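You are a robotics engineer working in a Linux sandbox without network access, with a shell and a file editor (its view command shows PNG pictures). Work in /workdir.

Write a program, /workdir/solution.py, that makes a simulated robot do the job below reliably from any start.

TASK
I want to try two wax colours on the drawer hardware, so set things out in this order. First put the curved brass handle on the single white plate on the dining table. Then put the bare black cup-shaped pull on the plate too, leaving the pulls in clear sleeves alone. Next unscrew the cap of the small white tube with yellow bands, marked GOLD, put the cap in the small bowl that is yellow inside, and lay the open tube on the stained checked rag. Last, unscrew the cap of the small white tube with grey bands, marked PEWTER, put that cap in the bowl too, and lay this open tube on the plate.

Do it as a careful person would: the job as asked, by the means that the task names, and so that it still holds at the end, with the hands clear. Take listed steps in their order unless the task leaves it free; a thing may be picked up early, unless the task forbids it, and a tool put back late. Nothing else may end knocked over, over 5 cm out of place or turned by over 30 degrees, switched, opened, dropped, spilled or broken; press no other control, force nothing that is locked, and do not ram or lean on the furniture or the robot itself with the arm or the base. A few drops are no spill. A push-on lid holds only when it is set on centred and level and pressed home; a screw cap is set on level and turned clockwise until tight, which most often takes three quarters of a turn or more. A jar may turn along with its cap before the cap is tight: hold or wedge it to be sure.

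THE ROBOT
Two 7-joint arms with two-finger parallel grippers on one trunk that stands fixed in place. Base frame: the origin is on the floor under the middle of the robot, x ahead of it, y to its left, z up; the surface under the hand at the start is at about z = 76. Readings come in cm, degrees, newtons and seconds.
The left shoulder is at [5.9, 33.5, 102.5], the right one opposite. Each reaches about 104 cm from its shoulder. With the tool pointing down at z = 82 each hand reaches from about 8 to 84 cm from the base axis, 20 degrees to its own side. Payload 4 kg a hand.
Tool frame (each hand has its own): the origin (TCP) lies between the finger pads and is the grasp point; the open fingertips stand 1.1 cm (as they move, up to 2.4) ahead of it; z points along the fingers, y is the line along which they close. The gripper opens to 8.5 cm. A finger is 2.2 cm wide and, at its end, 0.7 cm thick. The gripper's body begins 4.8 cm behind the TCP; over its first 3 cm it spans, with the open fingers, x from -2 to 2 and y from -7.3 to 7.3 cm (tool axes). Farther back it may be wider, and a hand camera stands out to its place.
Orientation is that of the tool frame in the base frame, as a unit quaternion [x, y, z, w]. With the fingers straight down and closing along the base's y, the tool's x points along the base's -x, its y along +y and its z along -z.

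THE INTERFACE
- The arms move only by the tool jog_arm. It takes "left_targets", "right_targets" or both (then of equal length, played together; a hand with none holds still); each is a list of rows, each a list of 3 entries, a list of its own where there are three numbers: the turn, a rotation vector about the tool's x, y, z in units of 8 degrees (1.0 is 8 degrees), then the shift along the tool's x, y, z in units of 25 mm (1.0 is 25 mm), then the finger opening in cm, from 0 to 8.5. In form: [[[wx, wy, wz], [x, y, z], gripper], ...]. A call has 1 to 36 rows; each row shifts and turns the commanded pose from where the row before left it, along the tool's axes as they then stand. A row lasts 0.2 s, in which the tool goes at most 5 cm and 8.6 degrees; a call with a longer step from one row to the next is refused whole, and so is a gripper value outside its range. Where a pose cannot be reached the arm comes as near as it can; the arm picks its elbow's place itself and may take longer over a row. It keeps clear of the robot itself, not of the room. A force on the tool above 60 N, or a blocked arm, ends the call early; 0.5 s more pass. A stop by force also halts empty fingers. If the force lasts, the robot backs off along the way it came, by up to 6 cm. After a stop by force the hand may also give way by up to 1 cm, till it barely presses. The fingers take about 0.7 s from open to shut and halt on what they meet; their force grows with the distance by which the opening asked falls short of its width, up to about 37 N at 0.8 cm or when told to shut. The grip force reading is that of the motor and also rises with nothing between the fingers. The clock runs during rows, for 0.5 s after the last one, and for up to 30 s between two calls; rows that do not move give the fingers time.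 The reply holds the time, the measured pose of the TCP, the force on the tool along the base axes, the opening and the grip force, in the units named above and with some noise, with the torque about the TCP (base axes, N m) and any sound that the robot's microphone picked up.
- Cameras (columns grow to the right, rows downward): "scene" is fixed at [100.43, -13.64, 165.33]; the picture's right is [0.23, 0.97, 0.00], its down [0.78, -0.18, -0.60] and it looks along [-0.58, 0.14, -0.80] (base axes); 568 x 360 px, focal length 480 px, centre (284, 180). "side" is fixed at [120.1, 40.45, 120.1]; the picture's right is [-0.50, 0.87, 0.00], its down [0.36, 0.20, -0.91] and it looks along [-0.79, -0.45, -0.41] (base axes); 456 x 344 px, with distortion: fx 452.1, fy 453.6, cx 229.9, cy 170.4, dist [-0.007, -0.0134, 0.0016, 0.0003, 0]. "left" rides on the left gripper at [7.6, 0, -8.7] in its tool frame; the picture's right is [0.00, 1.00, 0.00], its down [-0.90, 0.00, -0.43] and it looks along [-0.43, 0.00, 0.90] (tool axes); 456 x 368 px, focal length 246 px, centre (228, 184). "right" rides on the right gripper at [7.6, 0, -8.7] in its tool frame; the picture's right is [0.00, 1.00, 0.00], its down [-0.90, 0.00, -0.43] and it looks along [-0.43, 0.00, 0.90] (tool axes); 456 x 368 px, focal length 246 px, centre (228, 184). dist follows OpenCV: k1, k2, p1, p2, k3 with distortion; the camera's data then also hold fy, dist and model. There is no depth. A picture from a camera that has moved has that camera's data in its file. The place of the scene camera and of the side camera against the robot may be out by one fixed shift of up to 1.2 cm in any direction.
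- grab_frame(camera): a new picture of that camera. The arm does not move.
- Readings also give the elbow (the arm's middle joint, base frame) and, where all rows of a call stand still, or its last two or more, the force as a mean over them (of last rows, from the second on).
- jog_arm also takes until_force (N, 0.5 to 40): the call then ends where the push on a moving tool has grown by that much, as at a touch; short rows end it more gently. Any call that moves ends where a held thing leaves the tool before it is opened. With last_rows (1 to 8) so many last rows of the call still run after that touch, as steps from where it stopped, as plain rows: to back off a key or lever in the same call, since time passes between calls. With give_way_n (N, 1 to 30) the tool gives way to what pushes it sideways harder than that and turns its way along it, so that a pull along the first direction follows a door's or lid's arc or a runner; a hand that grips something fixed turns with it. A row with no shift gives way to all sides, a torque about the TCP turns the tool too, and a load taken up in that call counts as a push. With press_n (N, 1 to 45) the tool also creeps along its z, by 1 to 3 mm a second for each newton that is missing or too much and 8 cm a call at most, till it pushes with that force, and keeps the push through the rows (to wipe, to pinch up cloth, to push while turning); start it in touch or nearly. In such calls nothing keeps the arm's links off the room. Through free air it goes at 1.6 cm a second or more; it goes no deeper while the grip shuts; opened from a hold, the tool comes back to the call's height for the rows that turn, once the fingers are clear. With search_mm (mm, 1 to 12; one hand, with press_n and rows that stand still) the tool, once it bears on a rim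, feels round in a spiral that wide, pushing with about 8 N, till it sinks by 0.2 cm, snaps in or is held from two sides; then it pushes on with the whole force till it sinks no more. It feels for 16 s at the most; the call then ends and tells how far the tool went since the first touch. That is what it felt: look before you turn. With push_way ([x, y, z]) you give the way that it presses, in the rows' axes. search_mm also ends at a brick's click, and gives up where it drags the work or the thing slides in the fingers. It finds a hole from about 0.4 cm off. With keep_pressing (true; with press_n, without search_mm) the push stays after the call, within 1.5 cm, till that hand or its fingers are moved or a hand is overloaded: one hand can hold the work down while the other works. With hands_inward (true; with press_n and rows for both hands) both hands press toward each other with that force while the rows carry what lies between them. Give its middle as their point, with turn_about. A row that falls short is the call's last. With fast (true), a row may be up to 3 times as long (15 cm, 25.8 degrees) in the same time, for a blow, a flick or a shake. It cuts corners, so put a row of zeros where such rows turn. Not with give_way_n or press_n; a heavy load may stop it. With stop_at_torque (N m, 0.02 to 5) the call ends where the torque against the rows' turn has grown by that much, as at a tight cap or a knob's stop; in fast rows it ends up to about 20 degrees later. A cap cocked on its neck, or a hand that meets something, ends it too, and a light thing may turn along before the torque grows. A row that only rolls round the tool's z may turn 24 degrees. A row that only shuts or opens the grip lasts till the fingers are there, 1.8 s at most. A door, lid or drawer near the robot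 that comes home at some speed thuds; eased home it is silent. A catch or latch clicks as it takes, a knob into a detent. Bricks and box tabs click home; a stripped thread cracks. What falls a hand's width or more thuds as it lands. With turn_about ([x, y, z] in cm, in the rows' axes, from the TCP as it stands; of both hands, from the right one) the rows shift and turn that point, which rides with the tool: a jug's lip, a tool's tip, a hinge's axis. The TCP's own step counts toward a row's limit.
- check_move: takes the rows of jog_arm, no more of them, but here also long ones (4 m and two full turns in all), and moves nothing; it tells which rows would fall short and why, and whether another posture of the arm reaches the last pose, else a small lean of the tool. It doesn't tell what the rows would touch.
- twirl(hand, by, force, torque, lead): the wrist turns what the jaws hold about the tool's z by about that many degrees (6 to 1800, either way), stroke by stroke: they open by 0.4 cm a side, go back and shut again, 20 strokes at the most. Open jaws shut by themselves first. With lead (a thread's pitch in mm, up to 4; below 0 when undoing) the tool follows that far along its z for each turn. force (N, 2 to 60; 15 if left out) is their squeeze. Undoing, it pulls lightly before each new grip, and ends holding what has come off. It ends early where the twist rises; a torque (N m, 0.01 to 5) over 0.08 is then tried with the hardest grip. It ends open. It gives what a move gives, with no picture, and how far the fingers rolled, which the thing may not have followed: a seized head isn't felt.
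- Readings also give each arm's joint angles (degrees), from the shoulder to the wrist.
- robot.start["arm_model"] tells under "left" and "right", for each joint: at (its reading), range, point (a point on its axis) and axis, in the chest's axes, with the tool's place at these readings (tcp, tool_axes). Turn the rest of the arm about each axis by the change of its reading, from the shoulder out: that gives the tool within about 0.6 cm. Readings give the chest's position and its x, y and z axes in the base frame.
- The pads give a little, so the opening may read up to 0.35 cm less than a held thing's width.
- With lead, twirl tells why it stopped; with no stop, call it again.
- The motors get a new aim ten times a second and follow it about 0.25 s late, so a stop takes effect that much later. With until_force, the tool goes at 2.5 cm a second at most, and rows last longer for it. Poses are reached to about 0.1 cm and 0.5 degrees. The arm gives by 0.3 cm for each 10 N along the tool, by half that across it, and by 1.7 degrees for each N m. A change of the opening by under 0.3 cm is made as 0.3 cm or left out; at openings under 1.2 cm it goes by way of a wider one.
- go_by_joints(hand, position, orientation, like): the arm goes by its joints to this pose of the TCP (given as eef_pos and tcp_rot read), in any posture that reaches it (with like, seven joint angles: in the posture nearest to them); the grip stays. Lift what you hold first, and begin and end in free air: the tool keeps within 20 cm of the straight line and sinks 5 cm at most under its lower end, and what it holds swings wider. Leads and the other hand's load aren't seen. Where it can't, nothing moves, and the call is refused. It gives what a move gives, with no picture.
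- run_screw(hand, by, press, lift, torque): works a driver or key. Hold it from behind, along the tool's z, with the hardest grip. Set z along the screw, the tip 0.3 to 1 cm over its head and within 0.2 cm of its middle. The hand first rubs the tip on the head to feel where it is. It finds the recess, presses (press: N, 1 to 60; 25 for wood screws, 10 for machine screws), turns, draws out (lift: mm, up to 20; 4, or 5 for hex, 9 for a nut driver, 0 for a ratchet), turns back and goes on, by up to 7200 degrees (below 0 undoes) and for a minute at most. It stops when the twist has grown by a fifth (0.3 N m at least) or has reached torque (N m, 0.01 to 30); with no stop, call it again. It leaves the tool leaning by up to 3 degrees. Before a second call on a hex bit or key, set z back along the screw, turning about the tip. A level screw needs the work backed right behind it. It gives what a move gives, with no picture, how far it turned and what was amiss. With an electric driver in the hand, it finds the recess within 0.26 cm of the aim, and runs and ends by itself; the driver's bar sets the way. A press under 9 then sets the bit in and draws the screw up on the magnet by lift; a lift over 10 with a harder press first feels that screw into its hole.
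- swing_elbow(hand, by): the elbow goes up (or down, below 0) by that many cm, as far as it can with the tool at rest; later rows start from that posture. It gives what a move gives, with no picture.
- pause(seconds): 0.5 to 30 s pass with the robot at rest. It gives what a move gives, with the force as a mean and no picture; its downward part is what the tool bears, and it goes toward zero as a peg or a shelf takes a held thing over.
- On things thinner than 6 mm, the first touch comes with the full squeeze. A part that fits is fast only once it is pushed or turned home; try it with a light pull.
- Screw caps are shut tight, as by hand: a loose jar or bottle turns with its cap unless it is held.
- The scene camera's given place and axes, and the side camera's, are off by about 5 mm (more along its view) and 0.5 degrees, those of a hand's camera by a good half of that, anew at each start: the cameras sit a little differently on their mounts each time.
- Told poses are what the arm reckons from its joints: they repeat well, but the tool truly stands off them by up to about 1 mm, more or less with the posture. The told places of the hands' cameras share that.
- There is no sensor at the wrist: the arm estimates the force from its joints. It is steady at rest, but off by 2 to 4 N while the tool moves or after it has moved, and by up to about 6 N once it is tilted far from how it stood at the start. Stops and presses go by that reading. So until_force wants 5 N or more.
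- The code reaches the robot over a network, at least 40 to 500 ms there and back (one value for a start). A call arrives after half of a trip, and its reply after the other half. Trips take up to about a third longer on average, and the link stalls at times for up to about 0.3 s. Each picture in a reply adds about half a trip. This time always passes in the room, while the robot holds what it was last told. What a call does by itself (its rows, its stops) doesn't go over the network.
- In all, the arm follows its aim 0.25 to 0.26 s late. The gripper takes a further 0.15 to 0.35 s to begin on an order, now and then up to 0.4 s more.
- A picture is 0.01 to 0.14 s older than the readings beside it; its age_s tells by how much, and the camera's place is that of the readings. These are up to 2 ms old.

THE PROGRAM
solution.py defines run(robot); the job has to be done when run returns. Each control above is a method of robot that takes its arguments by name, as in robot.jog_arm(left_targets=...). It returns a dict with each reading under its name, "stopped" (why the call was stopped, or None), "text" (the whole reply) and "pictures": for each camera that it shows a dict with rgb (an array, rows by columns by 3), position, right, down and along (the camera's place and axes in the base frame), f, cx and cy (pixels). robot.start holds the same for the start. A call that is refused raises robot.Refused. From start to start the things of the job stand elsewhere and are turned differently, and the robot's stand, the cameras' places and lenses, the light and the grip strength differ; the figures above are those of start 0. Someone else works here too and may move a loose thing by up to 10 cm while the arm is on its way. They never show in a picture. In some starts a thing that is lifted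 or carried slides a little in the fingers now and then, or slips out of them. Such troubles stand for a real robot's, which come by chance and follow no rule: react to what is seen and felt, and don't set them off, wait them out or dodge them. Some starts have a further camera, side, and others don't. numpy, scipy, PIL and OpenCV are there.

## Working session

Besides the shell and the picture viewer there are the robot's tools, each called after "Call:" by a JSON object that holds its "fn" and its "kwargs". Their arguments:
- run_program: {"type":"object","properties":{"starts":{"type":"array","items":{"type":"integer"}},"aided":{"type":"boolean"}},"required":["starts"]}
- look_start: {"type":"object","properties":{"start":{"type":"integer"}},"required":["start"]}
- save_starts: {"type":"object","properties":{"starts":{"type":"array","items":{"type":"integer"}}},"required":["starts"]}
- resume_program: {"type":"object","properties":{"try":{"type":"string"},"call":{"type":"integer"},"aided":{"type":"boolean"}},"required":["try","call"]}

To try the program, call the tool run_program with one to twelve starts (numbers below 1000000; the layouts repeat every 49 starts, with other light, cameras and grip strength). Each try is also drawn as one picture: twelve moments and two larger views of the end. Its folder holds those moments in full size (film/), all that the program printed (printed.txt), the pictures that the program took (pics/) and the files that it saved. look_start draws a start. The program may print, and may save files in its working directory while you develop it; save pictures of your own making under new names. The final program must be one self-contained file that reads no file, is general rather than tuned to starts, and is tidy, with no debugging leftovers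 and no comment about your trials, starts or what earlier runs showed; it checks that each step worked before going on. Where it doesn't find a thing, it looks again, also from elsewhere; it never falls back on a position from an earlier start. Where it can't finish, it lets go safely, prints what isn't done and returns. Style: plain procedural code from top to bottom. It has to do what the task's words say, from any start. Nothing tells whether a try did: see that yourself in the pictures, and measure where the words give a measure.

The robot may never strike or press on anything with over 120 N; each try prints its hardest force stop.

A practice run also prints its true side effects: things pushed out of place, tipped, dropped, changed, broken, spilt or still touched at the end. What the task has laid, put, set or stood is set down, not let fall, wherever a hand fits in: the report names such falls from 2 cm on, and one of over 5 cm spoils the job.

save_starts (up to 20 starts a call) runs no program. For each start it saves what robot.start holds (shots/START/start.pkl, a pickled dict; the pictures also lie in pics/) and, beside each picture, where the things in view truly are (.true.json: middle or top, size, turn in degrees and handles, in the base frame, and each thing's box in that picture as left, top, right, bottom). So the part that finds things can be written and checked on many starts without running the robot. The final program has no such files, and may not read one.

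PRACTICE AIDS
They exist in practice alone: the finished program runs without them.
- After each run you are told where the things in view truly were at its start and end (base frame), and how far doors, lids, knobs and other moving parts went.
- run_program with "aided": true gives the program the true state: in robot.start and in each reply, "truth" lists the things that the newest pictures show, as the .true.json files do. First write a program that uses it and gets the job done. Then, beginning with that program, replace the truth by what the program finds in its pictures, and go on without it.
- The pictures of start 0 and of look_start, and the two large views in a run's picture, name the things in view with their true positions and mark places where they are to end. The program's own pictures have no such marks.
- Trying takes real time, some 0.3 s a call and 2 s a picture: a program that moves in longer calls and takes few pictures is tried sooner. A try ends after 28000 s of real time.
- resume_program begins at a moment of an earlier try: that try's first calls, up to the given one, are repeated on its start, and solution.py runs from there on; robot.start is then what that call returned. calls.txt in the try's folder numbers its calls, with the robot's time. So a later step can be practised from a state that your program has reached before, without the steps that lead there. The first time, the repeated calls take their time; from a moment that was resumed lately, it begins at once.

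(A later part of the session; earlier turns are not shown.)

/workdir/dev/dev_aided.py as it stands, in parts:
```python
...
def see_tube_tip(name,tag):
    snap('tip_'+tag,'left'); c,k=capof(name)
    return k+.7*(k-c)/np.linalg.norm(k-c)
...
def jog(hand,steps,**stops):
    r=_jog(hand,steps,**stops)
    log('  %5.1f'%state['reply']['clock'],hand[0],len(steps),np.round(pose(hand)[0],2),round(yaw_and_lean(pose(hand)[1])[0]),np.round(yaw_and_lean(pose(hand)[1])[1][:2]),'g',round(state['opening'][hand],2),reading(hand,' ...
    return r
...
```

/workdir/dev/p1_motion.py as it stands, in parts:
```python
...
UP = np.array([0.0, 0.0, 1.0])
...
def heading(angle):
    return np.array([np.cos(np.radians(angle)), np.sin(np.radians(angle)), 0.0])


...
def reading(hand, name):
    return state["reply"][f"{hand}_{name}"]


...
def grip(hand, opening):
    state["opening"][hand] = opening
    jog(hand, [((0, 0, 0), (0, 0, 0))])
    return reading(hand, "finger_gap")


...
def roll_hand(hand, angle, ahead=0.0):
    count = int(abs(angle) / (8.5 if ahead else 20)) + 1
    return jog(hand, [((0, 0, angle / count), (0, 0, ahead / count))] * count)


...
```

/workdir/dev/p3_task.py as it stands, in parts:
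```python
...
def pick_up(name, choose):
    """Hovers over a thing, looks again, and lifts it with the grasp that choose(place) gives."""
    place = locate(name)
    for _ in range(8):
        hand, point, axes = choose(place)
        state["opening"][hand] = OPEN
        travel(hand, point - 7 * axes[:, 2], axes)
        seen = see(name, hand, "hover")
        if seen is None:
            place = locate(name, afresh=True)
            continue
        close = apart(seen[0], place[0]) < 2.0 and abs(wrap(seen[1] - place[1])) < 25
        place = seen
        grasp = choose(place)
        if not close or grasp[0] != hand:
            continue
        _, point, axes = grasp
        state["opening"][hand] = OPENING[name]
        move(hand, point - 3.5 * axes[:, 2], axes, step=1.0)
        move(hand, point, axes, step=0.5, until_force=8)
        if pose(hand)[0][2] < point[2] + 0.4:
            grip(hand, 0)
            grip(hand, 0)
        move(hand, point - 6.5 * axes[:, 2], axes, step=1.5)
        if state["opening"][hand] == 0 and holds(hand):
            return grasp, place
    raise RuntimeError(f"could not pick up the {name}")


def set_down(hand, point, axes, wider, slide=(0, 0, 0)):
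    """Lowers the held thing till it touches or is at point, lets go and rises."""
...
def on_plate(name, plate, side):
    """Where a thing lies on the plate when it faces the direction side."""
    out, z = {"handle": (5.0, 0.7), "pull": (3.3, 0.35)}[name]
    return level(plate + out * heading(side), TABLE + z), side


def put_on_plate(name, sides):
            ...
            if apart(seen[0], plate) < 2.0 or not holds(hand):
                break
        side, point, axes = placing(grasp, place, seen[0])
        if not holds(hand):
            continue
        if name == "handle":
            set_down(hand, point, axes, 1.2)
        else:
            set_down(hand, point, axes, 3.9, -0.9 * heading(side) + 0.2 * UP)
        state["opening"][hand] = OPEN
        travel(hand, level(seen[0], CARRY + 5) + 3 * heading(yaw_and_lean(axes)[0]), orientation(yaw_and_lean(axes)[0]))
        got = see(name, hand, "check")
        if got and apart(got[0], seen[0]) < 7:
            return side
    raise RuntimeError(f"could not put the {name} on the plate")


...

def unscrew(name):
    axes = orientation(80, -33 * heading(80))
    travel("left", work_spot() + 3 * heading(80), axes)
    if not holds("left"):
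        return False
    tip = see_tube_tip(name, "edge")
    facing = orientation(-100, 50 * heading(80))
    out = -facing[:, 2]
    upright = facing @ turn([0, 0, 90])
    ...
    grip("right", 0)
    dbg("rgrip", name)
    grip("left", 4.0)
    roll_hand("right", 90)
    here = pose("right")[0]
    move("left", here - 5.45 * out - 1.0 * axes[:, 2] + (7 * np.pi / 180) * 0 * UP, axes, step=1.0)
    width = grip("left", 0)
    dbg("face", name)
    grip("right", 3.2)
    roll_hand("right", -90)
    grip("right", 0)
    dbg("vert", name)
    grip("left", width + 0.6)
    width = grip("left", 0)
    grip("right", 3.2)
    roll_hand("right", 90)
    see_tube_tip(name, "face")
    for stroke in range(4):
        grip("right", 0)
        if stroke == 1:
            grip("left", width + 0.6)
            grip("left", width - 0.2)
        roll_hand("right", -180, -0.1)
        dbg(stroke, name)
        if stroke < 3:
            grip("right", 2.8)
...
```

View /workdir/view/a.png

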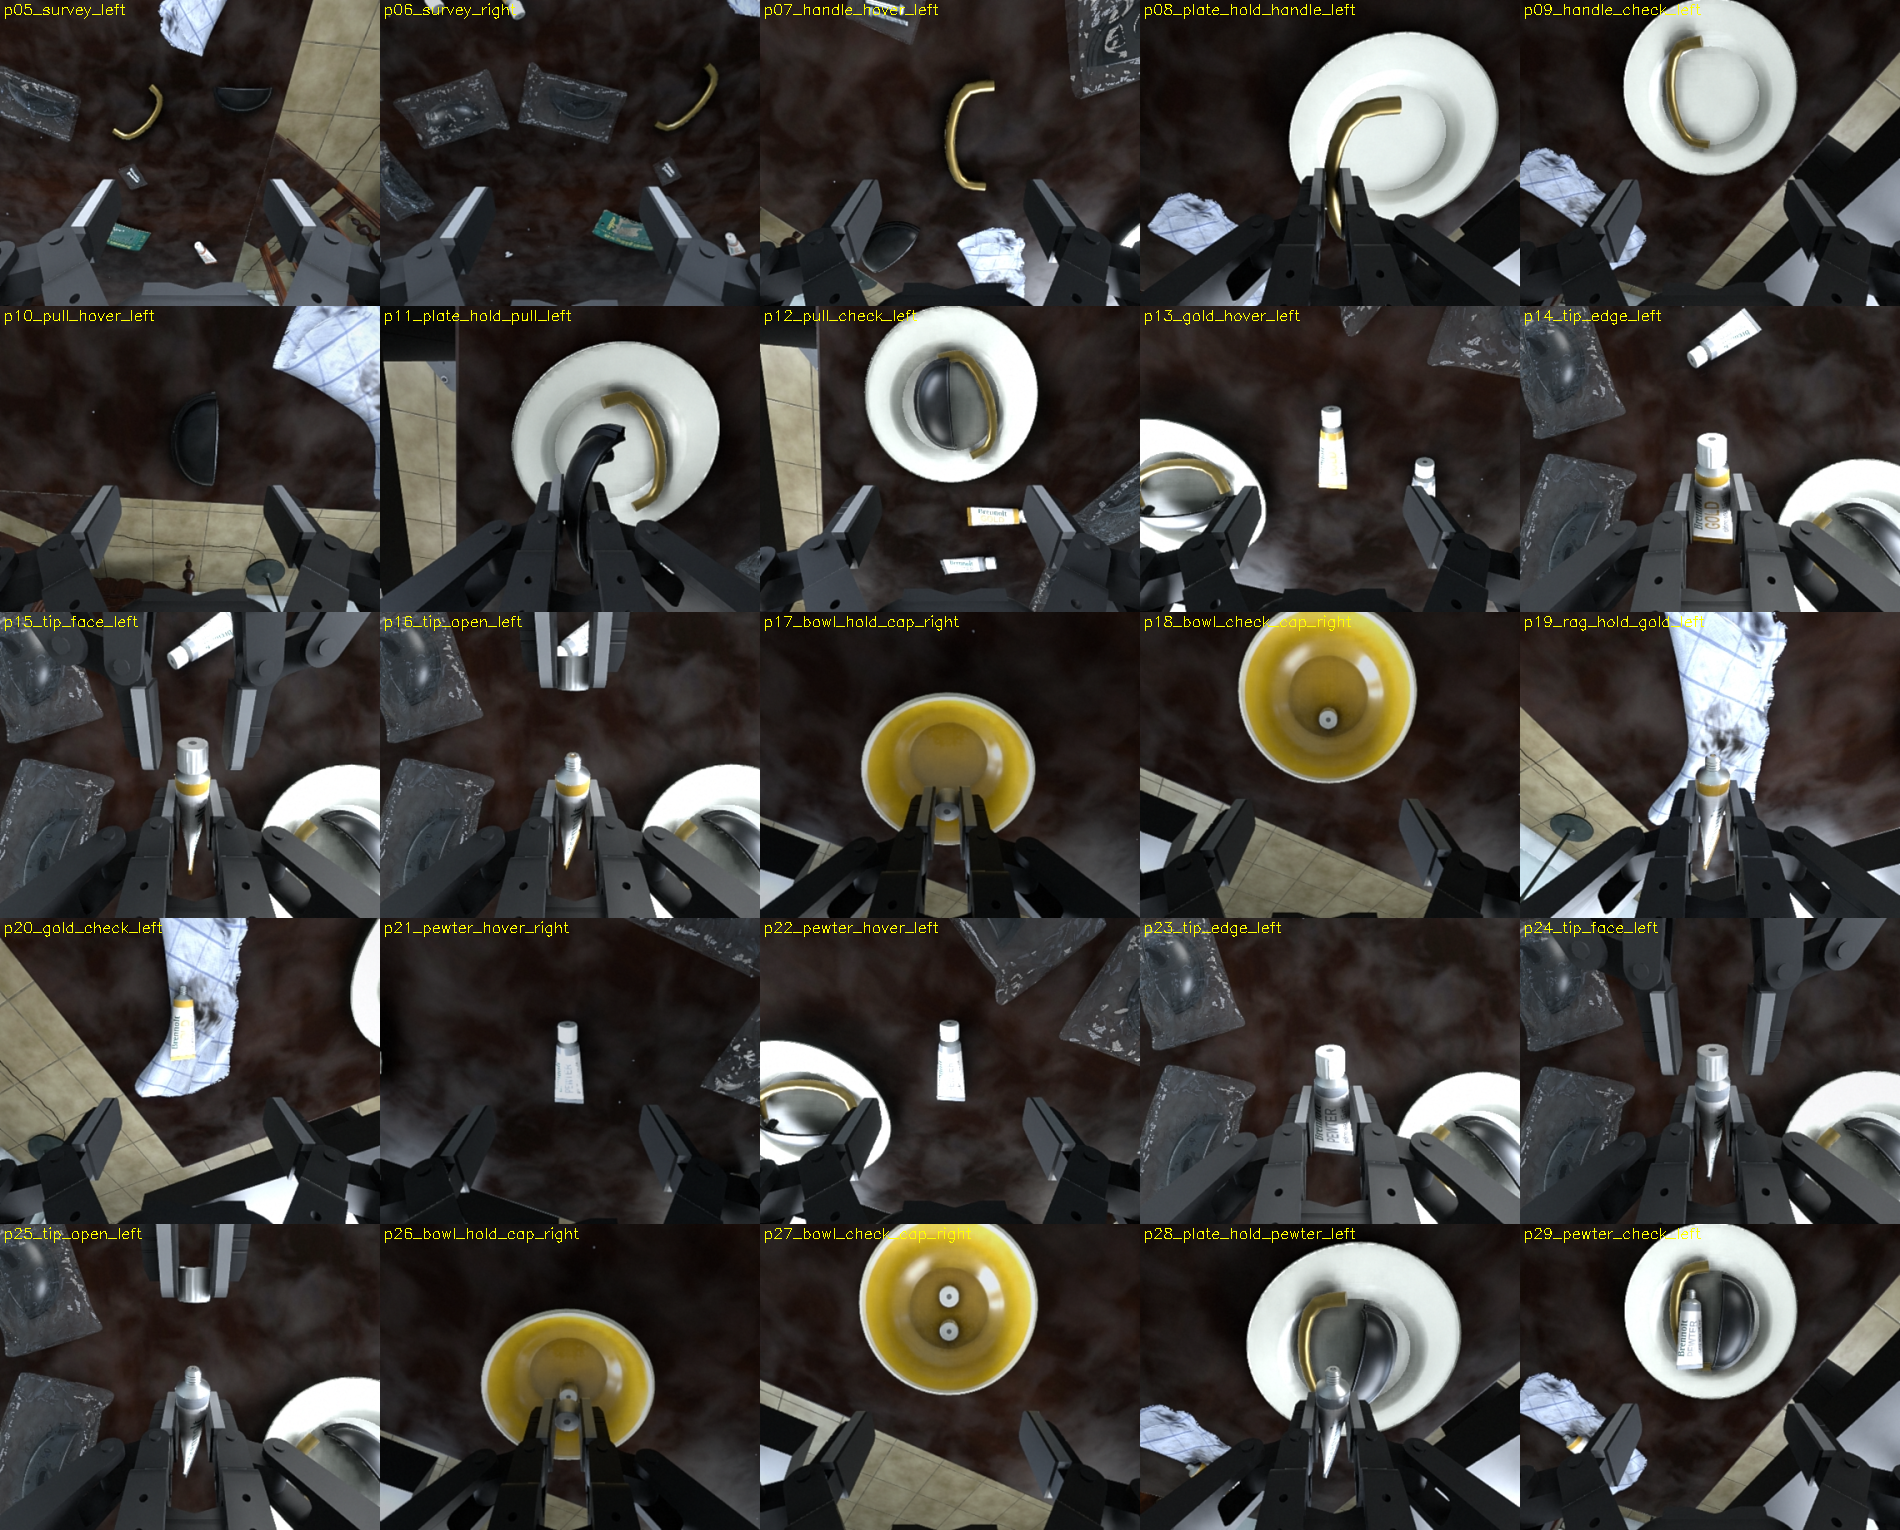

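```bash
cd /workdir/dev; python3 - <<'E'
s=open('p3_task.py').read()
s=s.replace('{"handle": (5.0, 0.7), "pull": (3.3, 0.35)}','{"handle": (5.8, 1.0), "pull": (4.0, 0.35)}')
s=s.replace('set_down(hand, point, axes, 3.9, -0.9 * heading(side) + 0.2 * UP)','set_down(hand, point, axes, 3.5, -0.4 * heading(side) + 0.2 * UP)')
a=s.index('    grip("right", 3.2)\n    roll_hand("right", -90)'); b=s.index('    for stroke in range(4):')
s=s[:a]+'''    grip("right", 3.2)
    see_tube_tip(name, "face")
    roll_hand("right", 90)
'''+s[b:]
s=s.replace('''            grip("left", width + 0.6)
            grip("left", width - 0.2)
''','''            hold_lightly(width)
''')
s=s.replace('''def unscrew(name):''','''def hold_lightly(width):
    """Regrips the tube with a force too small to press wax out of it."""
    opening = width - 0.24
    for _ in range(4):
        grip("left", width + 0.5)
        grip("left", opening)
        force = reading("left", "grip_force")
        if 3.8 < force < 6.5:
            break
        opening += np.clip((force - 5.2) / 30, -0.15, 0.15)


def unscrew(name):''')
s=s.replace('''            grip(hand, 0)
            grip(hand, 0)
''','''            if grip(hand, 0) > 2.6:
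                grip(hand, 0)
''')
open('p3_task.py','w').write(s)
s=open('dev_aided.py').read()
s=s.replace("('STOP '+r[-45:])","('STOP '+r[:90])")
open('dev_aided.py','w').write(s)
E
cat p1_motion.py p3_task.py dev_aided.py > ../solution.py
```

```text
(no output)
```

Call:
{"fn": "run_program", "kwargs": {"starts": [30,31,37,22,29,10], "aided": true}}

```text
start 30: the program ran to its end; ended at 305 s after 168 calls; force stops 0; side effects: pewter wax tube was let fall 2 cm into its place; picture: runs/016_start30/film.png
truly, at the start (base frame, cm): curved brass handle middle [84.5, -6.5, 76.5], turned -93.0 degrees; tea plate middle [35.3, -4.6, 77.0], turned -4.0 degrees; cup pull middle [68.8, 18.5, 77.1], turned 60.0 degrees; gold wax tube middle [51.6, -18.6, 76.7], turned 110.0 degrees; small bowl middle [33.8, -54.7, 78.3], turned -82.0 degrees; checked rag middle [47.9, 18.0, 76.3], its own corners [[42.8, 26.7, 76.8], [40.5, 16.0, 76.3], [57.7, 10.3, 76.1], [58.7, 14.9, 76.6]], 100% lying open; pewter wax tube middle [50.3, -29.0, 76.7], turned 120.0 degrees; tube cap middle [55.1, -17.3, 77.2], turned 110.0 degrees; tube cap middle [53.5, -27.1, 77.2], turned 120.0 degrees; pull sleeve middle [66.9, -29.3, 77.0], its own corners [[70.4, -21.6, 76.8], [61.2, -22.8, 76.4], [64.2, -37.1, 77.0], [72.3, -35.7, 77.0]], 92% lying open; pull sleeve middle [67.6, -11.8, 77.0], its own corners [[60.8, -16.7, 76.9], [69.4, -20.3, 76.4], [74.0, -6.4, 77.0], [66.2, -3.6, 77.0]], 93% lying open; wrapped cup pull middle [67.2, -30.4, 77.2], turned 100.0 degrees; wrapped cup pull middle [68.0, -10.7, 77.2], turned -110.0 degrees; empty sleeve middle [61.0, -47.8, 76.1], its own corners [[57.7, -56.2, 76.2], [66.9, -54.5, 76.3], [64.2, -39.8, 76.1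], [55.2, -41.4, 76.3]], 100% lying open; pull sleeve middle [78.2, -45.0, 77.0], its own corners [[70.3, -42.2, 76.8], [72.3, -51.4, 76.4], [86.3, -47.1, 77.0], [84.2, -39.2, 77.1]], 92% lying open; wrapped cup pull middle [79.3, -44.7, 77.2], turned -165.0 degrees
truly, at the end (base frame, cm): curved brass handle middle [39.0, -4.7, 78.1], turned -96.0 degrees; tea plate middle [33.8, -4.5, 77.0], turned -1.0 degrees; cup pull middle [31.2, -4.3, 77.6], turned 90.0 degrees; gold wax tube middle [48.0, 17.7, 76.9], turned -113.0 degrees; small bowl middle [33.8, -54.7, 78.3], turned -82.0 degrees; checked rag middle [47.9, 18.0, 76.3], its own corners [[42.8, 26.6, 76.9], [40.5, 16.0, 76.3], [57.7, 10.3, 76.1], [58.7, 14.8, 76.9]], 100% lying open; pewter wax tube middle [36.1, -4.2, 77.2], turned -176.0 degrees; tube cap middle [34.9, -54.2, 77.4], turned -80.0 degrees; tube cap middle [32.7, -55.2, 77.4], turned -78.0 degrees; empty sleeve middle [61.0, -47.8, 76.1], its own corners [[57.7, -56.2, 76.2], [66.9, -54.5, 76.3], [64.2, -39.8, 76.1], [55.2, -41.4, 76.3]], 100% lying open; pull sleeve middle [66.9, -29.3, 77.0], its own corners [[70.4, -21.6, 76.8], [61.2, -22.8, 76.4], [64.2, -37.1, 77.0], [72.3, -35.7, 77.0]], 92% lying open; wrapped cup pull middle [67.2, -30.4, 77.2], turned 100.0 degrees; pull sleeve middle [67.6, -11.8, 77.0], its own corners [[60.8, -16.7, 76.9], [69.4, -20.3, 76.4], [74.0, -6.4, 77.0], [66.2, -3.6, 77.0]], 93% lying open; wrapped cup pull middle [68.0, -10.7, 77.2], turned -110.0 degrees; pull sleeve middle [78.2, -45.0, 77.0], its own corners [[70.3, -42.2, 76.8], [72.3, -51.4, 76.4], [86.3, -47.1, 77.0], [84.2, -39.2, 77.1]], 92% lying open

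start 31: the program ran to its end; ended at 287 s after 158 calls; force stops 0; side effects: none; picture: runs/016_start31/film.png
truly, at the start (base frame, cm): curved brass handle middle [69.4, 9.5, 76.5], turned 179.0 degrees; tea plate middle [45.0, 8.0, 77.0], turned -90.0 degrees; cup pull middle [81.7, 3.1, 77.1], turned 35.0 degrees; gold wax tube middle [51.6, -8.6, 76.7], turned 110.0 degrees; small bowl middle [40.0, -38.3, 78.3], turned 157.0 degrees; checked rag middle [47.9, 28.0, 76.3], its own corners [[42.8, 36.7, 76.8], [40.5, 26.0, 76.3], [57.8, 20.3, 76.1], [58.7, 24.9, 76.6]], 100% lying open; pewter wax tube middle [50.3, -19.0, 76.7], turned 120.0 degrees; tube cap middle [53.5, -17.1, 77.2], turned 120.0 degrees; tube cap middle [55.1, -7.3, 77.2], turned 110.0 degrees; wrapped cup pull middle [68.0, -0.7, 77.2], turned -110.0 degrees; pull sleeve middle [66.9, -19.3, 77.0], its own corners [[70.4, -11.6, 76.8], [61.2, -12.8, 76.4], [64.2, -27.1, 77.0], [72.3, -25.7, 77.0]], 92% lying open; wrapped cup pull middle [67.2, -20.4, 77.2], turned 100.0 degrees; pull sleeve middle [67.7, -1.8, 77.0], its own corners [[60.8, -6.7, 76.9], [69.4, -10.3, 76.4], [74.0, 3.6, 77.0], [66.2, 6.4, 77.0]], 93% lying open; empty sleeve middle [61.0, -37.8, 76.1], its own corners [[57.7, -46.2, 76.2], [66.9, -44.5, 76.3], [64.2, -29.8, 76.1], [55.2, -31.4, 76.3]], 100% lying open; machine screw middle [80.2, 14.5, 76.4], turned 37.0 degrees; machine screw middle [80.8, 14.2, 76.4], turned -142.0 degrees
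truly, at the end (base frame, cm): curved brass handle middle [44.0, 4.6, 77.5], turned 147.0 degrees; tea plate middle [44.9, 7.7, 77.0], turned -90.0 degrees; cup pull middle [46.7, 11.2, 77.3], turned -17.0 degrees; gold wax tube middle [48.0, 27.7, 76.9], turned -114.0 degrees; small bowl middle [40.0, -38.3, 78.3], turned 157.0 degrees; checked rag middle [47.9, 28.0, 76.3], its own corners [[42.7, 36.6, 76.9], [40.5, 26.0, 76.3], [57.8, 20.3, 76.1], [58.7, 24.9, 76.8]], 100% lying open; pewter wax tube middle [44.2, 8.1, 77.4], turned -114.0 degrees; tube cap middle [40.7, -37.2, 77.4], turned -48.0 degrees; tube cap middle [39.2, -39.3, 77.4], turned -48.0 degrees; empty sleeve middle [61.0, -37.8, 76.1], its own corners [[57.7, -46.2, 76.2], [66.9, -44.5, 76.3], [64.2, -29.8, 76.1], [55.2, -31.4, 76.3]], 100% lying open; wrapped cup pull middle [67.2, -20.4, 77.2], turned 100.0 degrees; pull sleeve middle [66.9, -19.3, 77.0], its own corners [[70.4, -11.6, 76.8], [61.2, -12.8, 76.4], [64.2, -27.1, 77.0], [72.3, -25.7, 77.0]], 92% lying open; pull sleeve middle [78.2, -35.0, 77.0], its own corners [[70.3, -32.2, 76.8], [72.3, -41.4, 76.4], [86.3, -37.1, 77.0], [84.2, -29.2, 77.1]], 92% lying open

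start 37: the program ran to its end; ended at 303 s after 179 calls; force stops 0; side effects: none; picture: runs/016_start37/film.png
truly, at the start (base frame, cm): curved brass handle middle [52.0, 3.2, 76.5], turned -93.0 degrees; tea plate middle [30.3, 1.1, 77.0], turned -173.0 degrees; cup pull middle [78.4, 5.2, 77.1], turned -88.0 degrees; gold wax tube middle [46.6, -8.6, 76.7], turned 110.0 degrees; small bowl middle [29.4, -50.9, 78.3], turned 111.0 degrees; checked rag middle [42.9, 28.0, 76.3], its own corners [[37.8, 36.7, 76.8], [35.5, 26.0, 76.3], [52.8, 20.3, 76.1], [53.7, 24.9, 76.6]], 100% lying open; pewter wax tube middle [45.3, -19.0, 76.7], turned 120.0 degrees; tube cap middle [48.5, -17.1, 77.2], turned 120.0 degrees; pull sleeve middle [61.9, -19.3, 77.0], its own corners [[65.4, -11.6, 76.8], [56.2, -12.8, 76.4], [59.2, -27.1, 77.0], [67.3, -25.7, 77.0]], 92% lying open; wrapped cup pull middle [62.2, -20.4, 77.2], turned 100.0 degrees; tube cap middle [50.1, -7.3, 77.2], turned 110.0 degrees; empty sleeve middle [56.0, -37.8, 76.1], its own corners [[52.7, -46.2, 76.2], [61.9, -44.5, 76.3], [59.2, -29.8, 76.1], [50.2, -31.4, 76.3]], 100% lying open; pull sleeve middle [62.7, -1.8, 77.0], its own corners [[55.8, -6.7, 76.9], [64.4, -10.3, 76.4], [69.0, 3.6, 77.0], [61.2, 6.4, 77.0]], 93% lying open; wrapped cup pull middle [63.0, -0.7, 77.2], turned -110.0 degrees; pull sleeve middle [73.2, -35.0, 77.0], its own corners [[65.3, -32.2, 76.8], [67.3, -41.4, 76.4], [81.3, -37.1, 77.0], [79.2, -29.2, 77.1]], 92% lying open; wrapped cup pull middle [74.3, -34.7, 77.2], turned -165.0 degrees
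truly, at the end (base frame, cm): curved brass handle middle [33.9, -0.3, 78.0], turned -110.0 degrees; tea plate middle [29.8, 1.1, 77.0], turned -173.0 degrees; cup pull middle [26.9, 2.4, 77.6], turned 67.0 degrees; gold wax tube middle [43.2, 27.8, 76.9], turned -113.0 degrees; small bowl middle [29.4, -50.9, 78.3], turned 111.0 degrees; checked rag middle [42.9, 28.0, 76.3], its own corners [[37.8, 36.6, 77.0], [35.5, 26.0, 76.3], [52.8, 20.3, 76.1], [53.7, 24.9, 76.8]], 100% lying open; pewter wax tube middle [30.5, 1.5, 77.2], turned -22.0 degrees; empty sleeve middle [56.0, -37.8, 76.1], its own corners [[52.7, -46.2, 76.2], [61.9, -44.5, 76.3], [59.2, -29.8, 76.1], [50.2, -31.4, 76.3]], 100% lying open; tube cap middle [30.6, -50.5, 77.4], turned -44.0 degrees; tube cap middle [28.4, -51.4, 77.4], turned -105.0 degrees; wrapped cup pull middle [62.2, -20.4, 77.2], turned 100.0 degrees; pull sleeve middle [61.9, -19.3, 77.0], its own corners [[65.4, -11.6, 76.8], [56.2, -12.8, 76.4], [59.2, -27.1, 77.0], [67.3, -25.7, 77.0]], 92% lying open; pull sleeve middle [73.2, -35.0, 77.0], its own corners [[65.3, -32.2, 76.8], [67.3, -41.4, 76.4], [81.3, -37.1, 77.0], [79.2, -29.2, 77.1]], 92% lying open; wrapped cup pull middle [74.3, -34.7, 77.2], turned -165.0 degrees; machine screw middle [69.7, -53.1, 76.3], turned -20.0 degrees; machine screw middle [69.8, -56.4, 76.3], turned 8.0 degrees

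start 22: the program crashed; ended at 485 s after 269 calls; force stops 0; side effects: gold wax tube was let fall 4 cm into its place; picture: runs/016_start22/film.png
truly, at the start (base frame, cm): curved brass handle middle [77.5, -14.4, 76.5], turned 89.0 degrees; tea plate middle [39.5, -4.7, 77.0], turned 178.0 degrees; cup pull middle [65.8, 6.7, 77.1], turned 155.0 degrees; gold wax tube middle [46.6, -18.6, 76.7], turned 110.0 degrees; small bowl middle [29.1, -37.8, 78.3], turned -2.0 degrees; checked rag middle [42.9, 18.0, 76.3], its own corners [[37.8, 26.7, 76.8], [35.5, 16.0, 76.3], [52.7, 10.3, 76.1], [53.7, 14.9, 76.6]], 100% lying open; pewter wax tube middle [45.3, -29.0, 76.7], turned 120.0 degrees; tube cap middle [48.5, -27.1, 77.2], turned 120.0 degrees; wrapped cup pull middle [62.2, -30.4, 77.2], turned 100.0 degrees; pull sleeve middle [61.9, -29.3, 77.0], its own corners [[65.4, -21.6, 76.8], [56.2, -22.8, 76.4], [59.2, -37.1, 77.0], [67.3, -35.7, 77.0]], 92% lying open; empty sleeve middle [56.0, -47.8, 76.1], its own corners [[52.7, -56.2, 76.2], [61.9, -54.5, 76.3], [59.2, -39.8, 76.1], [50.2, -41.4, 76.3]], 100% lying open; tube cap middle [50.1, -17.3, 77.2], turned 110.0 degrees; pull sleeve middle [73.2, -45.0, 77.0], its own corners [[65.3, -42.2, 76.8], [67.3, -51.4, 76.4], [81.3, -47.1, 77.0], [79.2, -39.2, 77.1]], 92% lying open; wrapped cup pull middle [74.3, -44.7, 77.2], turned -165.0 degrees; pull sleeve middle [62.6, -11.8, 77.0], its own corners [[55.8, -16.7, 76.9], [64.4, -20.3, 76.4], [69.0, -6.4, 77.0], [61.2, -3.6, 77.0]], 93% lying open; wrapped cup pull middle [63.0, -10.7, 77.2], turned -110.0 degrees
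truly, at the end (base frame, cm): curved brass handle middle [36.6, -6.5, 78.0], turned 121.0 degrees; tea plate middle [40.4, -4.4, 77.0], turned 178.0 degrees; cup pull middle [43.0, -3.2, 77.6], turned -64.0 degrees; gold wax tube middle [56.7, -15.3, 76.7], turned 171.0 degrees; small bowl middle [29.1, -37.8, 78.3], turned -2.0 degrees; checked rag middle [42.9, 18.0, 76.3], its own corners [[37.8, 26.7, 76.8], [35.5, 16.0, 76.3], [52.7, 10.3, 76.1], [53.7, 14.9, 76.6]], 100% lying open; pewter wax tube middle [53.4, -13.1, 76.7], turned 138.0 degrees; tube cap middle [55.9, -10.3, 77.2], turned 138.0 degrees; pull sleeve middle [62.4, -11.8, 76.9], its own corners [[56.4, -17.6, 76.0], [64.5, -20.2, 77.1], [68.3, -6.1, 77.2], [61.1, -3.8, 77.6]], 92% lying open; wrapped cup pull middle [63.0, -10.7, 77.2], turned -109.0 degrees; tube cap middle [47.0, -25.7, 76.8], turned 35.0 degrees; pull sleeve middle [61.9, -29.3, 77.0], its own corners [[65.4, -21.6, 76.8], [56.2, -22.8, 76.4], [59.2, -37.1, 77.0], [67.3, -35.7, 77.0]], 92% lying open; wrapped cup pull middle [62.2, -30.4, 77.2], turned 100.0 degrees; machine screw middle [75.8, 4.2, 76.4], turned -142.0 degrees; machine screw middle [75.2, 4.5, 76.4], turned 37.0 degrees; screw bag middle [75.8, 4.1, 76.4], its own corners [[79.0, 3.6, 76.2], [77.1, 7.1, 76.2], [72.8, 4.5, 76.5], [74.4, 1.4, 76.5]], 98% lying open
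Traceback (most recent call last):
  File "solution.py", line 417, in run
    take_tube(name)
    ~~~~~~~~~^^^^^^
  File "solution.py", line 313, in take_tube
    grasp, place = pick_up(name, choose)
                   ~~~~~~~^^^^^^^^^^^^^^
  File "solution.py", line 233, in pick_up
    raise RuntimeError(f"could not pick up the {name}")
RuntimeError: could not pick up the pewter

start 29: the program ran to its end; ended at 331 s after 168 calls; force stops 0; side effects: none; picture: runs/016_start29/film.png
truly, at the start (base frame, cm): curved brass handle middle [73.3, -2.1, 76.5], turned -93.0 degrees; tea plate middle [40.0, 8.0, 77.0], turned -90.0 degrees; cup pull middle [59.6, 25.0, 77.1], turned -65.0 degrees; gold wax tube middle [46.6, -8.6, 76.7], turned 110.0 degrees; small bowl middle [31.7, -13.5, 78.3], turned 171.0 degrees; checked rag middle [42.9, 28.0, 76.3], its own corners [[37.8, 36.7, 76.8], [35.5, 26.0, 76.3], [52.7, 20.3, 76.1], [53.7, 24.9, 76.6]], 100% lying open; pewter wax tube middle [45.3, -19.0, 76.7], turned 120.0 degrees; tube cap middle [48.6, -17.1, 77.2], turned 120.0 degrees; pull sleeve middle [62.0, -19.3, 77.0], its own corners [[65.4, -11.6, 76.8], [56.2, -12.8, 76.4], [59.2, -27.1, 77.0], [67.3, -25.7, 77.0]], 92% lying open; wrapped cup pull middle [62.2, -20.4, 77.2], turned 100.0 degrees; tube cap middle [50.1, -7.3, 77.2], turned 110.0 degrees; empty sleeve middle [56.0, -37.8, 76.1], its own corners [[52.7, -46.1, 76.2], [61.9, -44.5, 76.3], [59.2, -29.8, 76.1], [50.2, -31.4, 76.3]], 100% lying open; pull sleeve middle [62.7, -1.8, 77.0], its own corners [[55.8, -6.7, 76.9], [64.4, -10.2, 76.4], [69.0, 3.6, 77.0], [61.2, 6.5, 77.0]], 93% lying open; wrapped cup pull middle [63.0, -0.7, 77.2], turned -110.0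 degrees; pull sleeve middle [73.3, -35.0, 77.0], its own corners [[65.3, -32.2, 76.8], [67.3, -41.3, 76.4], [81.3, -37.1, 77.0], [79.2, -29.1, 77.1]], 92% lying open; wrapped cup pull middle [74.4, -34.6, 77.2], turned -165.0 degrees
truly, at the end (base frame, cm): curved brass handle middle [42.2, 8.3, 77.6], turned -56.0 degrees; tea plate middle [38.6, 7.5, 77.0], turned -89.0 degrees; cup pull middle [35.5, 6.6, 77.6], turned 106.0 degrees; gold wax tube middle [43.1, 28.0, 76.9], turned -117.0 degrees; small bowl middle [31.7, -13.5, 78.3], turned 171.0 degrees; checked rag middle [42.9, 28.0, 76.3], its own corners [[37.8, 36.6, 76.9], [35.5, 26.0, 76.3], [52.8, 20.3, 76.1], [53.7, 24.9, 76.8]], 100% lying open; pewter wax tube middle [40.9, 9.0, 77.6], turned -158.0 degrees; empty sleeve middle [56.0, -37.8, 76.1], its own corners [[52.7, -46.1, 76.2], [61.9, -44.5, 76.3], [59.2, -29.8, 76.1], [50.2, -31.4, 76.3]], 100% lying open; tube cap middle [31.8, -14.7, 77.4], turned -2.0 degrees; wrapped cup pull middle [62.2, -20.4, 77.2], turned 100.0 degrees; tube cap middle [31.5, -12.0, 77.4], turned -2.0 degrees; pull sleeve middle [62.0, -19.3, 77.0], its own corners [[65.4, -11.6, 76.8], [56.2, -12.8, 76.4], [59.2, -27.1, 77.0], [67.3, -25.7, 77.0]], 92% lying open; pull sleeve middle [73.3, -35.0, 77.0], its own corners [[65.3, -32.2, 76.8], [67.3, -41.3, 76.4], [81.3, -37.1, 77.0], [79.2, -29.1, 77.1]], 92% lying open; wrapped cup pull middle [74.4, -34.6, 77.2], turned -165.0 degrees; machine screw middle [69.7, -53.1, 76.3], turned -20.0 degrees; machine screw middle [69.8, -56.4, 76.3], turned 8.0 degrees

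start 10: the program crashed; ended at 117 s after 78 calls; force stops 0; side effects: none; picture: runs/016_start10/film.png
truly, at the start (base frame, cm): curved brass handle middle [63.5, 31.7, 76.5], turned 31.0 degrees; tea plate middle [43.3, 8.5, 77.0], turned -84.0 degrees; cup pull middle [72.3, 21.1, 77.1], turned -171.0 degrees; gold wax tube middle [46.6, -8.6, 76.7], turned 110.0 degrees; small bowl middle [30.3, -20.4, 78.3], turned 22.0 degrees; checked rag middle [42.9, 28.0, 76.3], its own corners [[37.8, 36.7, 76.8], [35.5, 26.0, 76.3], [52.8, 20.3, 76.1], [53.7, 24.9, 76.6]], 100% lying open; pewter wax tube middle [45.3, -19.0, 76.7], turned 120.0 degrees; tube cap middle [48.5, -17.1, 77.2], turned 120.0 degrees; tube cap middle [50.1, -7.3, 77.2], turned 110.0 degrees; pull sleeve middle [61.9, -19.3, 77.0], its own corners [[65.4, -11.6, 76.8], [56.2, -12.8, 76.4], [59.2, -27.1, 77.0], [67.3, -25.7, 77.0]], 92% lying open; wrapped cup pull middle [62.2, -20.4, 77.2], turned 100.0 degrees; pull sleeve middle [62.7, -1.8, 77.0], its own corners [[55.8, -6.7, 76.9], [64.4, -10.3, 76.4], [69.0, 3.6, 77.0], [61.2, 6.4, 77.0]], 93% lying open; wrapped cup pull middle [63.0, -0.7, 77.2], turned -110.0 degrees; empty sleeve middle [56.0, -37.8, 76.1], its own corners [[52.7, -46.2, 76.2], [61.9, -44.5, 76.3], [59.2, -29.8, 76.1], [50.2, -31.4, 76.3]], 100% lying open; pull sleeve middle [73.2, -35.0, 77.0], its own corners [[65.3, -32.2, 76.8], [67.3, -41.4, 76.4], [81.3, -37.1, 77.0], [79.2, -29.2, 77.1]], 92% lying open; wrapped cup pull middle [74.3, -34.7, 77.2], turned -165.0 degrees
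truly, at the end (base frame, cm): curved brass handle middle [43.3, 12.9, 78.0], turned 0.0 degrees; tea plate middle [43.3, 8.5, 77.0], turned -84.0 degrees; cup pull middle [43.4, 4.0, 77.4], turned -171.0 degrees; gold wax tube middle [46.6, -8.6, 76.7], turned 110.0 degrees; small bowl middle [30.3, -20.4, 78.3], turned 22.0 degrees; checked rag middle [42.9, 28.0, 76.3], its own corners [[37.8, 36.7, 76.8], [35.5, 26.0, 76.3], [52.8, 20.3, 76.1], [53.7, 24.9, 76.6]], 100% lying open; pewter wax tube middle [45.3, -19.0, 76.7], turned 120.0 degrees; tube cap middle [50.1, -7.3, 77.2], turned 110.0 degrees; wrapped cup pull middle [63.0, -0.7, 77.2], turned -110.0 degrees; pull sleeve middle [62.7, -1.8, 77.0], its own corners [[55.8, -6.7, 76.9], [64.4, -10.3, 76.4], [69.0, 3.6, 77.0], [61.2, 6.4, 77.0]], 93% lying open; tube cap middle [48.5, -17.1, 77.2], turned 120.0 degrees; pull sleeve middle [61.9, -19.3, 77.0], its own corners [[65.4, -11.6, 76.8], [56.2, -12.8, 76.4], [59.2, -27.1, 77.0], [67.3, -25.7, 77.0]], 92% lying open; wrapped cup pull middle [62.2, -20.4, 77.2], turned 100.0 degrees; empty sleeve middle [56.0, -37.8, 76.1], its own corners [[52.7, -46.2, 76.2], [61.9, -44.5, 76.3], [59.2, -29.8, 76.1], [50.2, -31.4, 76.3]], 100% lying open; machine screw middle [75.8, 14.2, 76.4], turned -142.0 degrees; machine screw middle [75.2, 14.5, 76.4], turned 37.0 degrees
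Traceback (most recent call last):
  File "solution.py", line 417, in run
    take_tube(name)
    ~~~~~~~~~^^^^^^
  File "solution.py", line 313, in take_tube
    grasp, place = pick_up(name, choose)
                   ~~~~~~~^^^^^^^^^^^^^^
  File "solution.py", line 233, in pick_up
    raise RuntimeError(f"could not pick up the {name}")
RuntimeError: could not pick up the gold
```

```bash
cd /workdir; tail -12 runs/016_start10/log.txt | cut -c1-330; echo; grep -n -v '^  ' runs/016_start22/log.txt | cut -c1-150 | head -60; grep -n 'STOP' runs/016_start22/log.txt | cut -c1-250; grep -h END runs/016*/log.txt; grep -c MOVED runs/016*/log.txt
```

```text
  103.5 l 27 [48.13  1.59 86.75] 109 [ 1. -4.] g 4.2 4.19 0.1 F [1.9, 1.3, 1.3] q [ 69.  83. -14.] e 119  left hand out of reach, approached as far as the arm can: row 2 (row 2: joint 1 at its end (1 is at the shoulder); short by 0.7 cm and 4.0 degrees)
  104.6 l 12 [48.23  1.53 86.73] 111 [ 2. -4.] g 4.2 4.19 0.1 F [2.4, 0.4, -0.1] q [ 69.  83. -15.] e 119  left hand out of reach, approached as far as the arm can: row 1 (row 1: joint 1 at its end (1 is at the shoulder); short by 0.8 cm and 6.0 degrees)
  106.2 l 12 [48.28  1.48 86.74] 112 [ 2. -4.] g 8.5 8.51 0.1 F [0.6, 0.0, -1.6] q [ 69.  83. -16.] e 119  left hand out of reach, approached as far as the arm can: row 1 (row 1: joint 1 at its end (1 is at the shoulder); short by 0.8 cm and 6.0 degrees)
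SEE gold hover [46.6, -8.6, 76.7] 110.0 83 
  108.5 l 12 [48.43  1.46 86.74] 113 [ 2. -4.] g 4.2 4.25 0.1 F [1.6, -0.3, -1.6] q [ 69.  82. -17.] e 119  left hand out of reach, approached as far as the arm can: row 1 (row 1: joint 1 at its end (1 is at the shoulder); short by 0.9 cm and 6.0 degrees)
  109.8 l 26 [48.31  1.3  86.42] 116 [ 1. -4.] g 4.2 4.25 0.0 F [0.2, 1.9, -1.3] q [ 71.  84. -22.] e 118  left hand out of reach, approached as far as the arm can: row 2 (row 2: joint 1 at its end (1 is at the shoulder); short by 0.7 cm and 3.0 degrees)
  110.8 l 11 [48.42  1.3  86.41] 117 [ 2. -4.] g 4.2 4.25 0.1 F [1.4, 0.4, -1.2] q [ 70.  82. -21.] e 119  left hand out of reach, approached as far as the arm can: row 1 (row 1: joint 1 at its end (1 is at the shoulder); short by 0.9 cm and 7.0 degrees)
  112.4 l 11 [48.48  1.25 86.43] 118 [ 2. -4.] g 8.5 8.51 0.0 F [1.5, 2.0, -0.2] q [ 70.  82. -22.] e 119  left hand out of reach, approached as far as the arm can: row 1 (row 1: joint 1 at its end (1 is at the shoulder); short by 0.9 cm and 6.0 degrees)
SEE gold hover [46.6, -8.6, 76.7] 110.0 83 
  114.5 l 11 [48.61  1.2  86.43] 119 [ 2. -4.] g 4.2 4.25 0.0 F [1.2, 1.5, 0.0] q [ 69.  82. -24.] e 119  left hand out of reach, approached as far as the arm can: row 1 (row 1: joint 1 at its end (1 is at the shoulder); short by 0.9 cm and 6.0 degrees)
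  115.6 l 25 [48.58  1.15 86.27] 121 [ 2. -5.] g 4.2 4.25 0.1 F [1.0, 2.0, -0.2] q [ 70.  82. -26.] e 118  left hand out of reach, approached as far as the arm can: row 1 (row 1: joint 1 at its end (1 is at the shoulder); short by 0.3 cm and 2.0 degrees)
  116.6 l 11 [48.56  1.13 86.26] 121 [ 2. -5.] g 4.2 4.25 0.0 F [1.5, 0.5, -0.7] q [ 72.  84. -27.] e 117  left hand out of reach, approached as far as the arm can: row 1 (row 1: joint 1 at its end (1 is at the shoulder); short by 0.9 cm and 7.0 degrees)

5:SEE handle hover [77.5, -14.4, 76.5] 89.0 0 
11:SEE plate hold_handle [39.5, -4.7, 77.0] 178.0 0 
18:SEE handle check [35.7, -6.8, 78.0] 120.0 1 
21:SEE pull hover [65.8, 6.7, 77.1] 155.0 0 
27:SEE plate hold_pull [39.5, -4.7, 77.0] 178.0 0 
35:SEE pull check [43.0, -3.2, 77.6] -64.0 0 
38:SEE gold hover [46.6, -18.6, 76.7] 110.0 83 
46:DBG pre d 3.79 tubeL [-0.8 -0.   1.8] capL [ 3.  -0.   1.3] capR [ 0.1 -0.   4.7] gaps 2.37 39.9 4.0 0.1
49:DBG rgrip d 3.79 tubeL [-0.8 -0.   1.8] capL [ 3.  -0.   1.3] capR [-0.1  0.1  2.1] gaps 2.37 39.7 1.47 40.3
54:DBG face d 3.79 tubeL [-0.4 -0.   1. ] capL [ 3.3 -0.   0.4] capR [-0.1 -0.   2.1] gaps 1.73 39.7 1.47 40.6
59:DBG 0 d 3.93 tubeL [-0.4  0.   1. ] capL [ 3.5 -0.1  0.5] capR [0.1 0.2 2.1] gaps 1.73 40.1 1.47 39.8
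72:DBG 1 d 3.94 tubeL [-0.5 -0.1  1.4] capL [ 3.4 -0.   0.8] capR [0.1 0.1 2. ] gaps 1.73 1.1 1.47 39.7
77:DBG 2 d 4.01 tubeL [-0.3 -0.   3.9] capL [2.1 0.  0.7] capR [-0.  -0.   3.4] gaps 1.73 1.6 0.0 32.1
82:DBG 3 d 3.91 tubeL [-0.3 -0.1  3.9] capL [2.  0.  0.8] capR [-0.1  0.1  3.4] gaps 1.73 1.1 0.0 31.7
85:DBG off d 3.92 tubeL [-0.4 -0.   3.9] capL [2.1 0.  0.8] capR [-0.1 -1.2  7. ] gaps 1.73 1.3 0.0 31.5
89:SEE gold hover [50.6, -13.1, 76.7] -79.0 83 MOVED 6.8
91:SEE gold hover [50.6, -13.1, 76.7] -79.0 83 
99:DBG pre d 3.93 tubeL [-0.8  0.   1.7] capL [ 3.1 -0.1  1.3] capR [-0.   0.1  4.7] gaps 2.37 39.5 4.0 0.0
102:DBG rgrip d 3.93 tubeL [-0.8  0.   1.7] capL [ 3.1 -0.1  1.3] capR [0.  0.1 2.2] gaps 2.37 40.1 1.47 39.2
107:DBG face d 4.01 tubeL [-0.6 -0.   1. ] capL [ 3.4 -0.   0.7] capR [ 0.1 -0.1  2.1] gaps 1.73 39.2 1.47 40.1
112:DBG 0 d 4.0 tubeL [-0.6 -0.   1.1] capL [ 3.4 -0.   0.6] capR [0.  0.1 2.2] gaps 1.73 39.6 1.47 39.0
125:DBG 1 d 4.08 tubeL [-0.7 -0.   1.3] capL [3.3 0.1 0.7] capR [-0.   0.1  2.1] gaps 1.76 1.0 1.47 39.2
130:DBG 2 d 4.02 tubeL [-0.9 -0.   1.6] capL [3.  0.2 0.8] capR [-0.3  0.1  2.4] gaps 2.21 21.1 1.47 39.7
135:DBG 3 d 4.06 tubeL [-1.   0.1  1.4] capL [ 3.  -0.3  1. ] capR [0.8 0.1 2.4] gaps 1.79 6.7 1.47 39.5
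138:DBG off d 4.06 tubeL [1.6 0.  2.1] capL [ 5.6 -0.4  1.8] capR [0.8 0.1 2.4] gaps 1.63 0.0 1.47 39.8
142:SEE gold hover [42.2, -49.1, 95.4] 110.0 6 MOVED 37.0
144:SEE gold hover [47.8, -49.0, 76.7] 93.0 83 MOVED 5.6
146:SEE gold hover [47.8, -49.0, 76.7] 93.0 83 
159:SEE gold hover [54.0, -14.1, 76.7] 96.0 83 
167:DBG pre d 4.01 tubeL [-0.8  0.   1.8] capL [3.2 0.1 1.3] capR [0.1 0.1 4.6] gaps 2.37 40.1 4.08 0.0
170:DBG rgrip d 4.01 tubeL [-0.8  0.   1.8] capL [3.2 0.1 1.3] capR [-0.   0.1  2.1] gaps 2.37 40.4 1.47 40.1
175:DBG face d 4.0 tubeL [-0.7 -0.   1.2] capL [ 3.3 -0.1  0.7] capR [ 0.1 -0.1  2.2] gaps 1.76 39.4 1.47 39.8
180:DBG 0 d 4.07 tubeL [-0.7  0.   1.3] capL [ 3.4 -0.   0.7] capR [0.1 0.1 2.2] gaps 1.76 39.8 1.47 40.1
193:DBG 1 d 8.79 tubeL [-1.3 -2.3  7.7] capL [ 3.3 -0.1  0.6] capR [0.1 0.1 2.1] gaps 1.04 0.1 1.47 39.7
198:DBG 2 d 14.26 tubeL [-1.3 -2.3  7.7] capL [ 9.1  4.8 14.3] capR [-4.8 14.4 -2. ] gaps 1.04 0.0 0.0 32.2
203:DBG 3 d 14.26 tubeL [-1.3 -2.3  7.7] capL [ 9.1  4.8 14.3] capR [-4.8 14.4 -2. ] gaps 1.04 0.1 0.0 32.6
206:DBG off d 14.26 tubeL [-1.3 -2.3  7.7] capL [ 9.1  4.8 14.3] capR [-4.8 13.1  1.6] gaps 1.04 0.1 0.0 32.4
209:SEE bowl hold_cap [29.1, -37.8, 78.3] -2.0 0 
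213:SEE bowl check_cap [29.1, -37.8, 78.3] -2.0 0 
216:SEE rag hold_gold [42.9, 18.0, 76.3] None None 
217:DBG lay d 14.26 tubeL [26.9 22.1  4.5] capL [23.8 36.   4.8] capR [25.8  6.   9.7] gaps 1.04 0.1 8.48 0.1
221:SEE gold check [56.2, -14.8, 76.7] 175.0 85 
223:SEE pewter hover [45.3, -29.0, 76.7] 120.0 83 
230:SEE pewter hover [44.9, -29.8, 76.7] 116.0 83 MOVED 0.9
244:SEE pewter hover [53.4, -13.1, 76.7] 138.0 83 MOVED 1.1
249:SEE pewter hover [53.4, -13.1, 76.7] 138.0 83 
254:SEE pewter hover [53.4, -13.1, 76.7] 138.0 83 
259:SEE pewter hover [53.4, -13.1, 76.7] 138.0 83 
264:SEE pewter hover [53.4, -13.1, 76.7] 138.0 83 
269:SEE pewter hover [53.4, -13.1, 76.7] 138.0 83 
274:SEE pewter hover [53.4, -13.1, 76.7] 138.0 83 
279:SEE pewter hover [53.4, -13.1, 76.7] 138.0 83 
13:   33.0 r 9 [34.3  -7.7  80.06] -60 [4. 2.] g 0 0.96 39.9 F [0.2, -0.9, 5.4] q [23. 26. 55.] e 138 STOP stopped in row 9 (right hand): the force on the tool changed by as much as was asked; the 
29:   59.6 l 9 [43.16 -3.22 79.12] -68 [-0.  0.] g 0 1.09 39.7 F [-0.6, 0.8, 1.6] q [ -41.   55. -124.] e 128 STOP stopped in row 9 (left hand): the force on the tool changed by as much as was asked; the c
136:  250.7 r 10 [ 53.51 -16.71  87.19] 171 [ 8. 49.] g 0 1.47 39.9 F [-0.2, 0.4, -0.2] q [-77.  74.  57.] e 132 STOP stopped in row 7 (left hand): the held thing left the tool; the commanded pose is now the 
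227:  399.9 r 5 [ 45.98 -28.62  83.44] -150 [-0.  0.] g 0 0.0 32.3 F [0.8, -1.1, 1.3] q [-48.  55.  70.] e 133 STOP stopped in row 4 (right hand): the held thing left the tool; the commanded pose is now the
238:  417.3 r 9 [ 54.72 -13.65  79.82] -154 [-0.  0.] g 0 2.37 40.1 F [1.0, -0.1, 1.7] q [-53.  64.  45.] e 125 STOP stopped in row 7 (right hand): the force on the tool changed by as much as was asked; the 
246:  432.9 l 8 [ 54.04 -12.61  79.31] -132 [ 0. -1.] g 4.2 4.24 0.0 F [-0.7, -0.4, 0.8] q [-24.  69. -80.] e 122 STOP stopped in row 8 (left hand): the force on the tool changed by as much as was asked; the c
256:  447.3 l 8 [ 54.14 -12.66  79.26] -132 [ 0. -1.] g 4.2 4.24 0.1 F [-0.5, 0.3, 1.5] q [-23.  68. -80.] e 122 STOP stopped in row 8 (left hand): the force on the tool changed by as much as was asked; the c
261:  454.5 l 8 [ 54.01 -12.59  79.17] -132 [ 0. -1.] g 4.2 4.24 0.0 F [-0.9, 0.5, 1.1] q [-22.  68. -80.] e 122 STOP stopped in row 8 (left hand): the force on the tool changed by as much as was asked; the c
266:  461.6 l 8 [ 54.01 -12.54  79.12] -132 [ 0. -0.] g 4.2 4.19 0.0 F [-0.1, 0.5, 2.1] q [-21.  68. -81.] e 122 STOP stopped in row 8 (left hand): the force on the tool changed by as much as was asked; the c
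END t 330.6 handle 3.7/77.6/7 pull 3.2/77.6/0 pewter 2.7/77.6/93 gold 1.1/76.9/85 caps 1.2/77.4/0 1.5/77.4/0
END t 304.4 handle 5.2/78.1/3 pull 2.6/77.6/0 pewter 2.3/77.2/85 gold 0.9/76.9/85 caps 1.2/77.4/0 1.2/77.4/0
END t 286.5 handle 3.2/77.5/7 pull 3.9/77.3/144 pewter 0.8/77.4/91 gold 0.9/76.9/85 caps 1.3/77.4/0 1.3/77.4/0
END t 303.0 handle 4.3/78.0/1 pull 3.2/77.6/0 pewter 0.8/77.2/83 gold 0.9/76.9/85 caps 1.3/77.4/0 1.1/77.4/0
runs/016_start10/log.txt:0
runs/016_start22/log.txt:5
runs/016_start29/log.txt:1
runs/016_start30/log.txt:1
runs/016_start31/log.txt:0
runs/016_start37/log.txt:3
```

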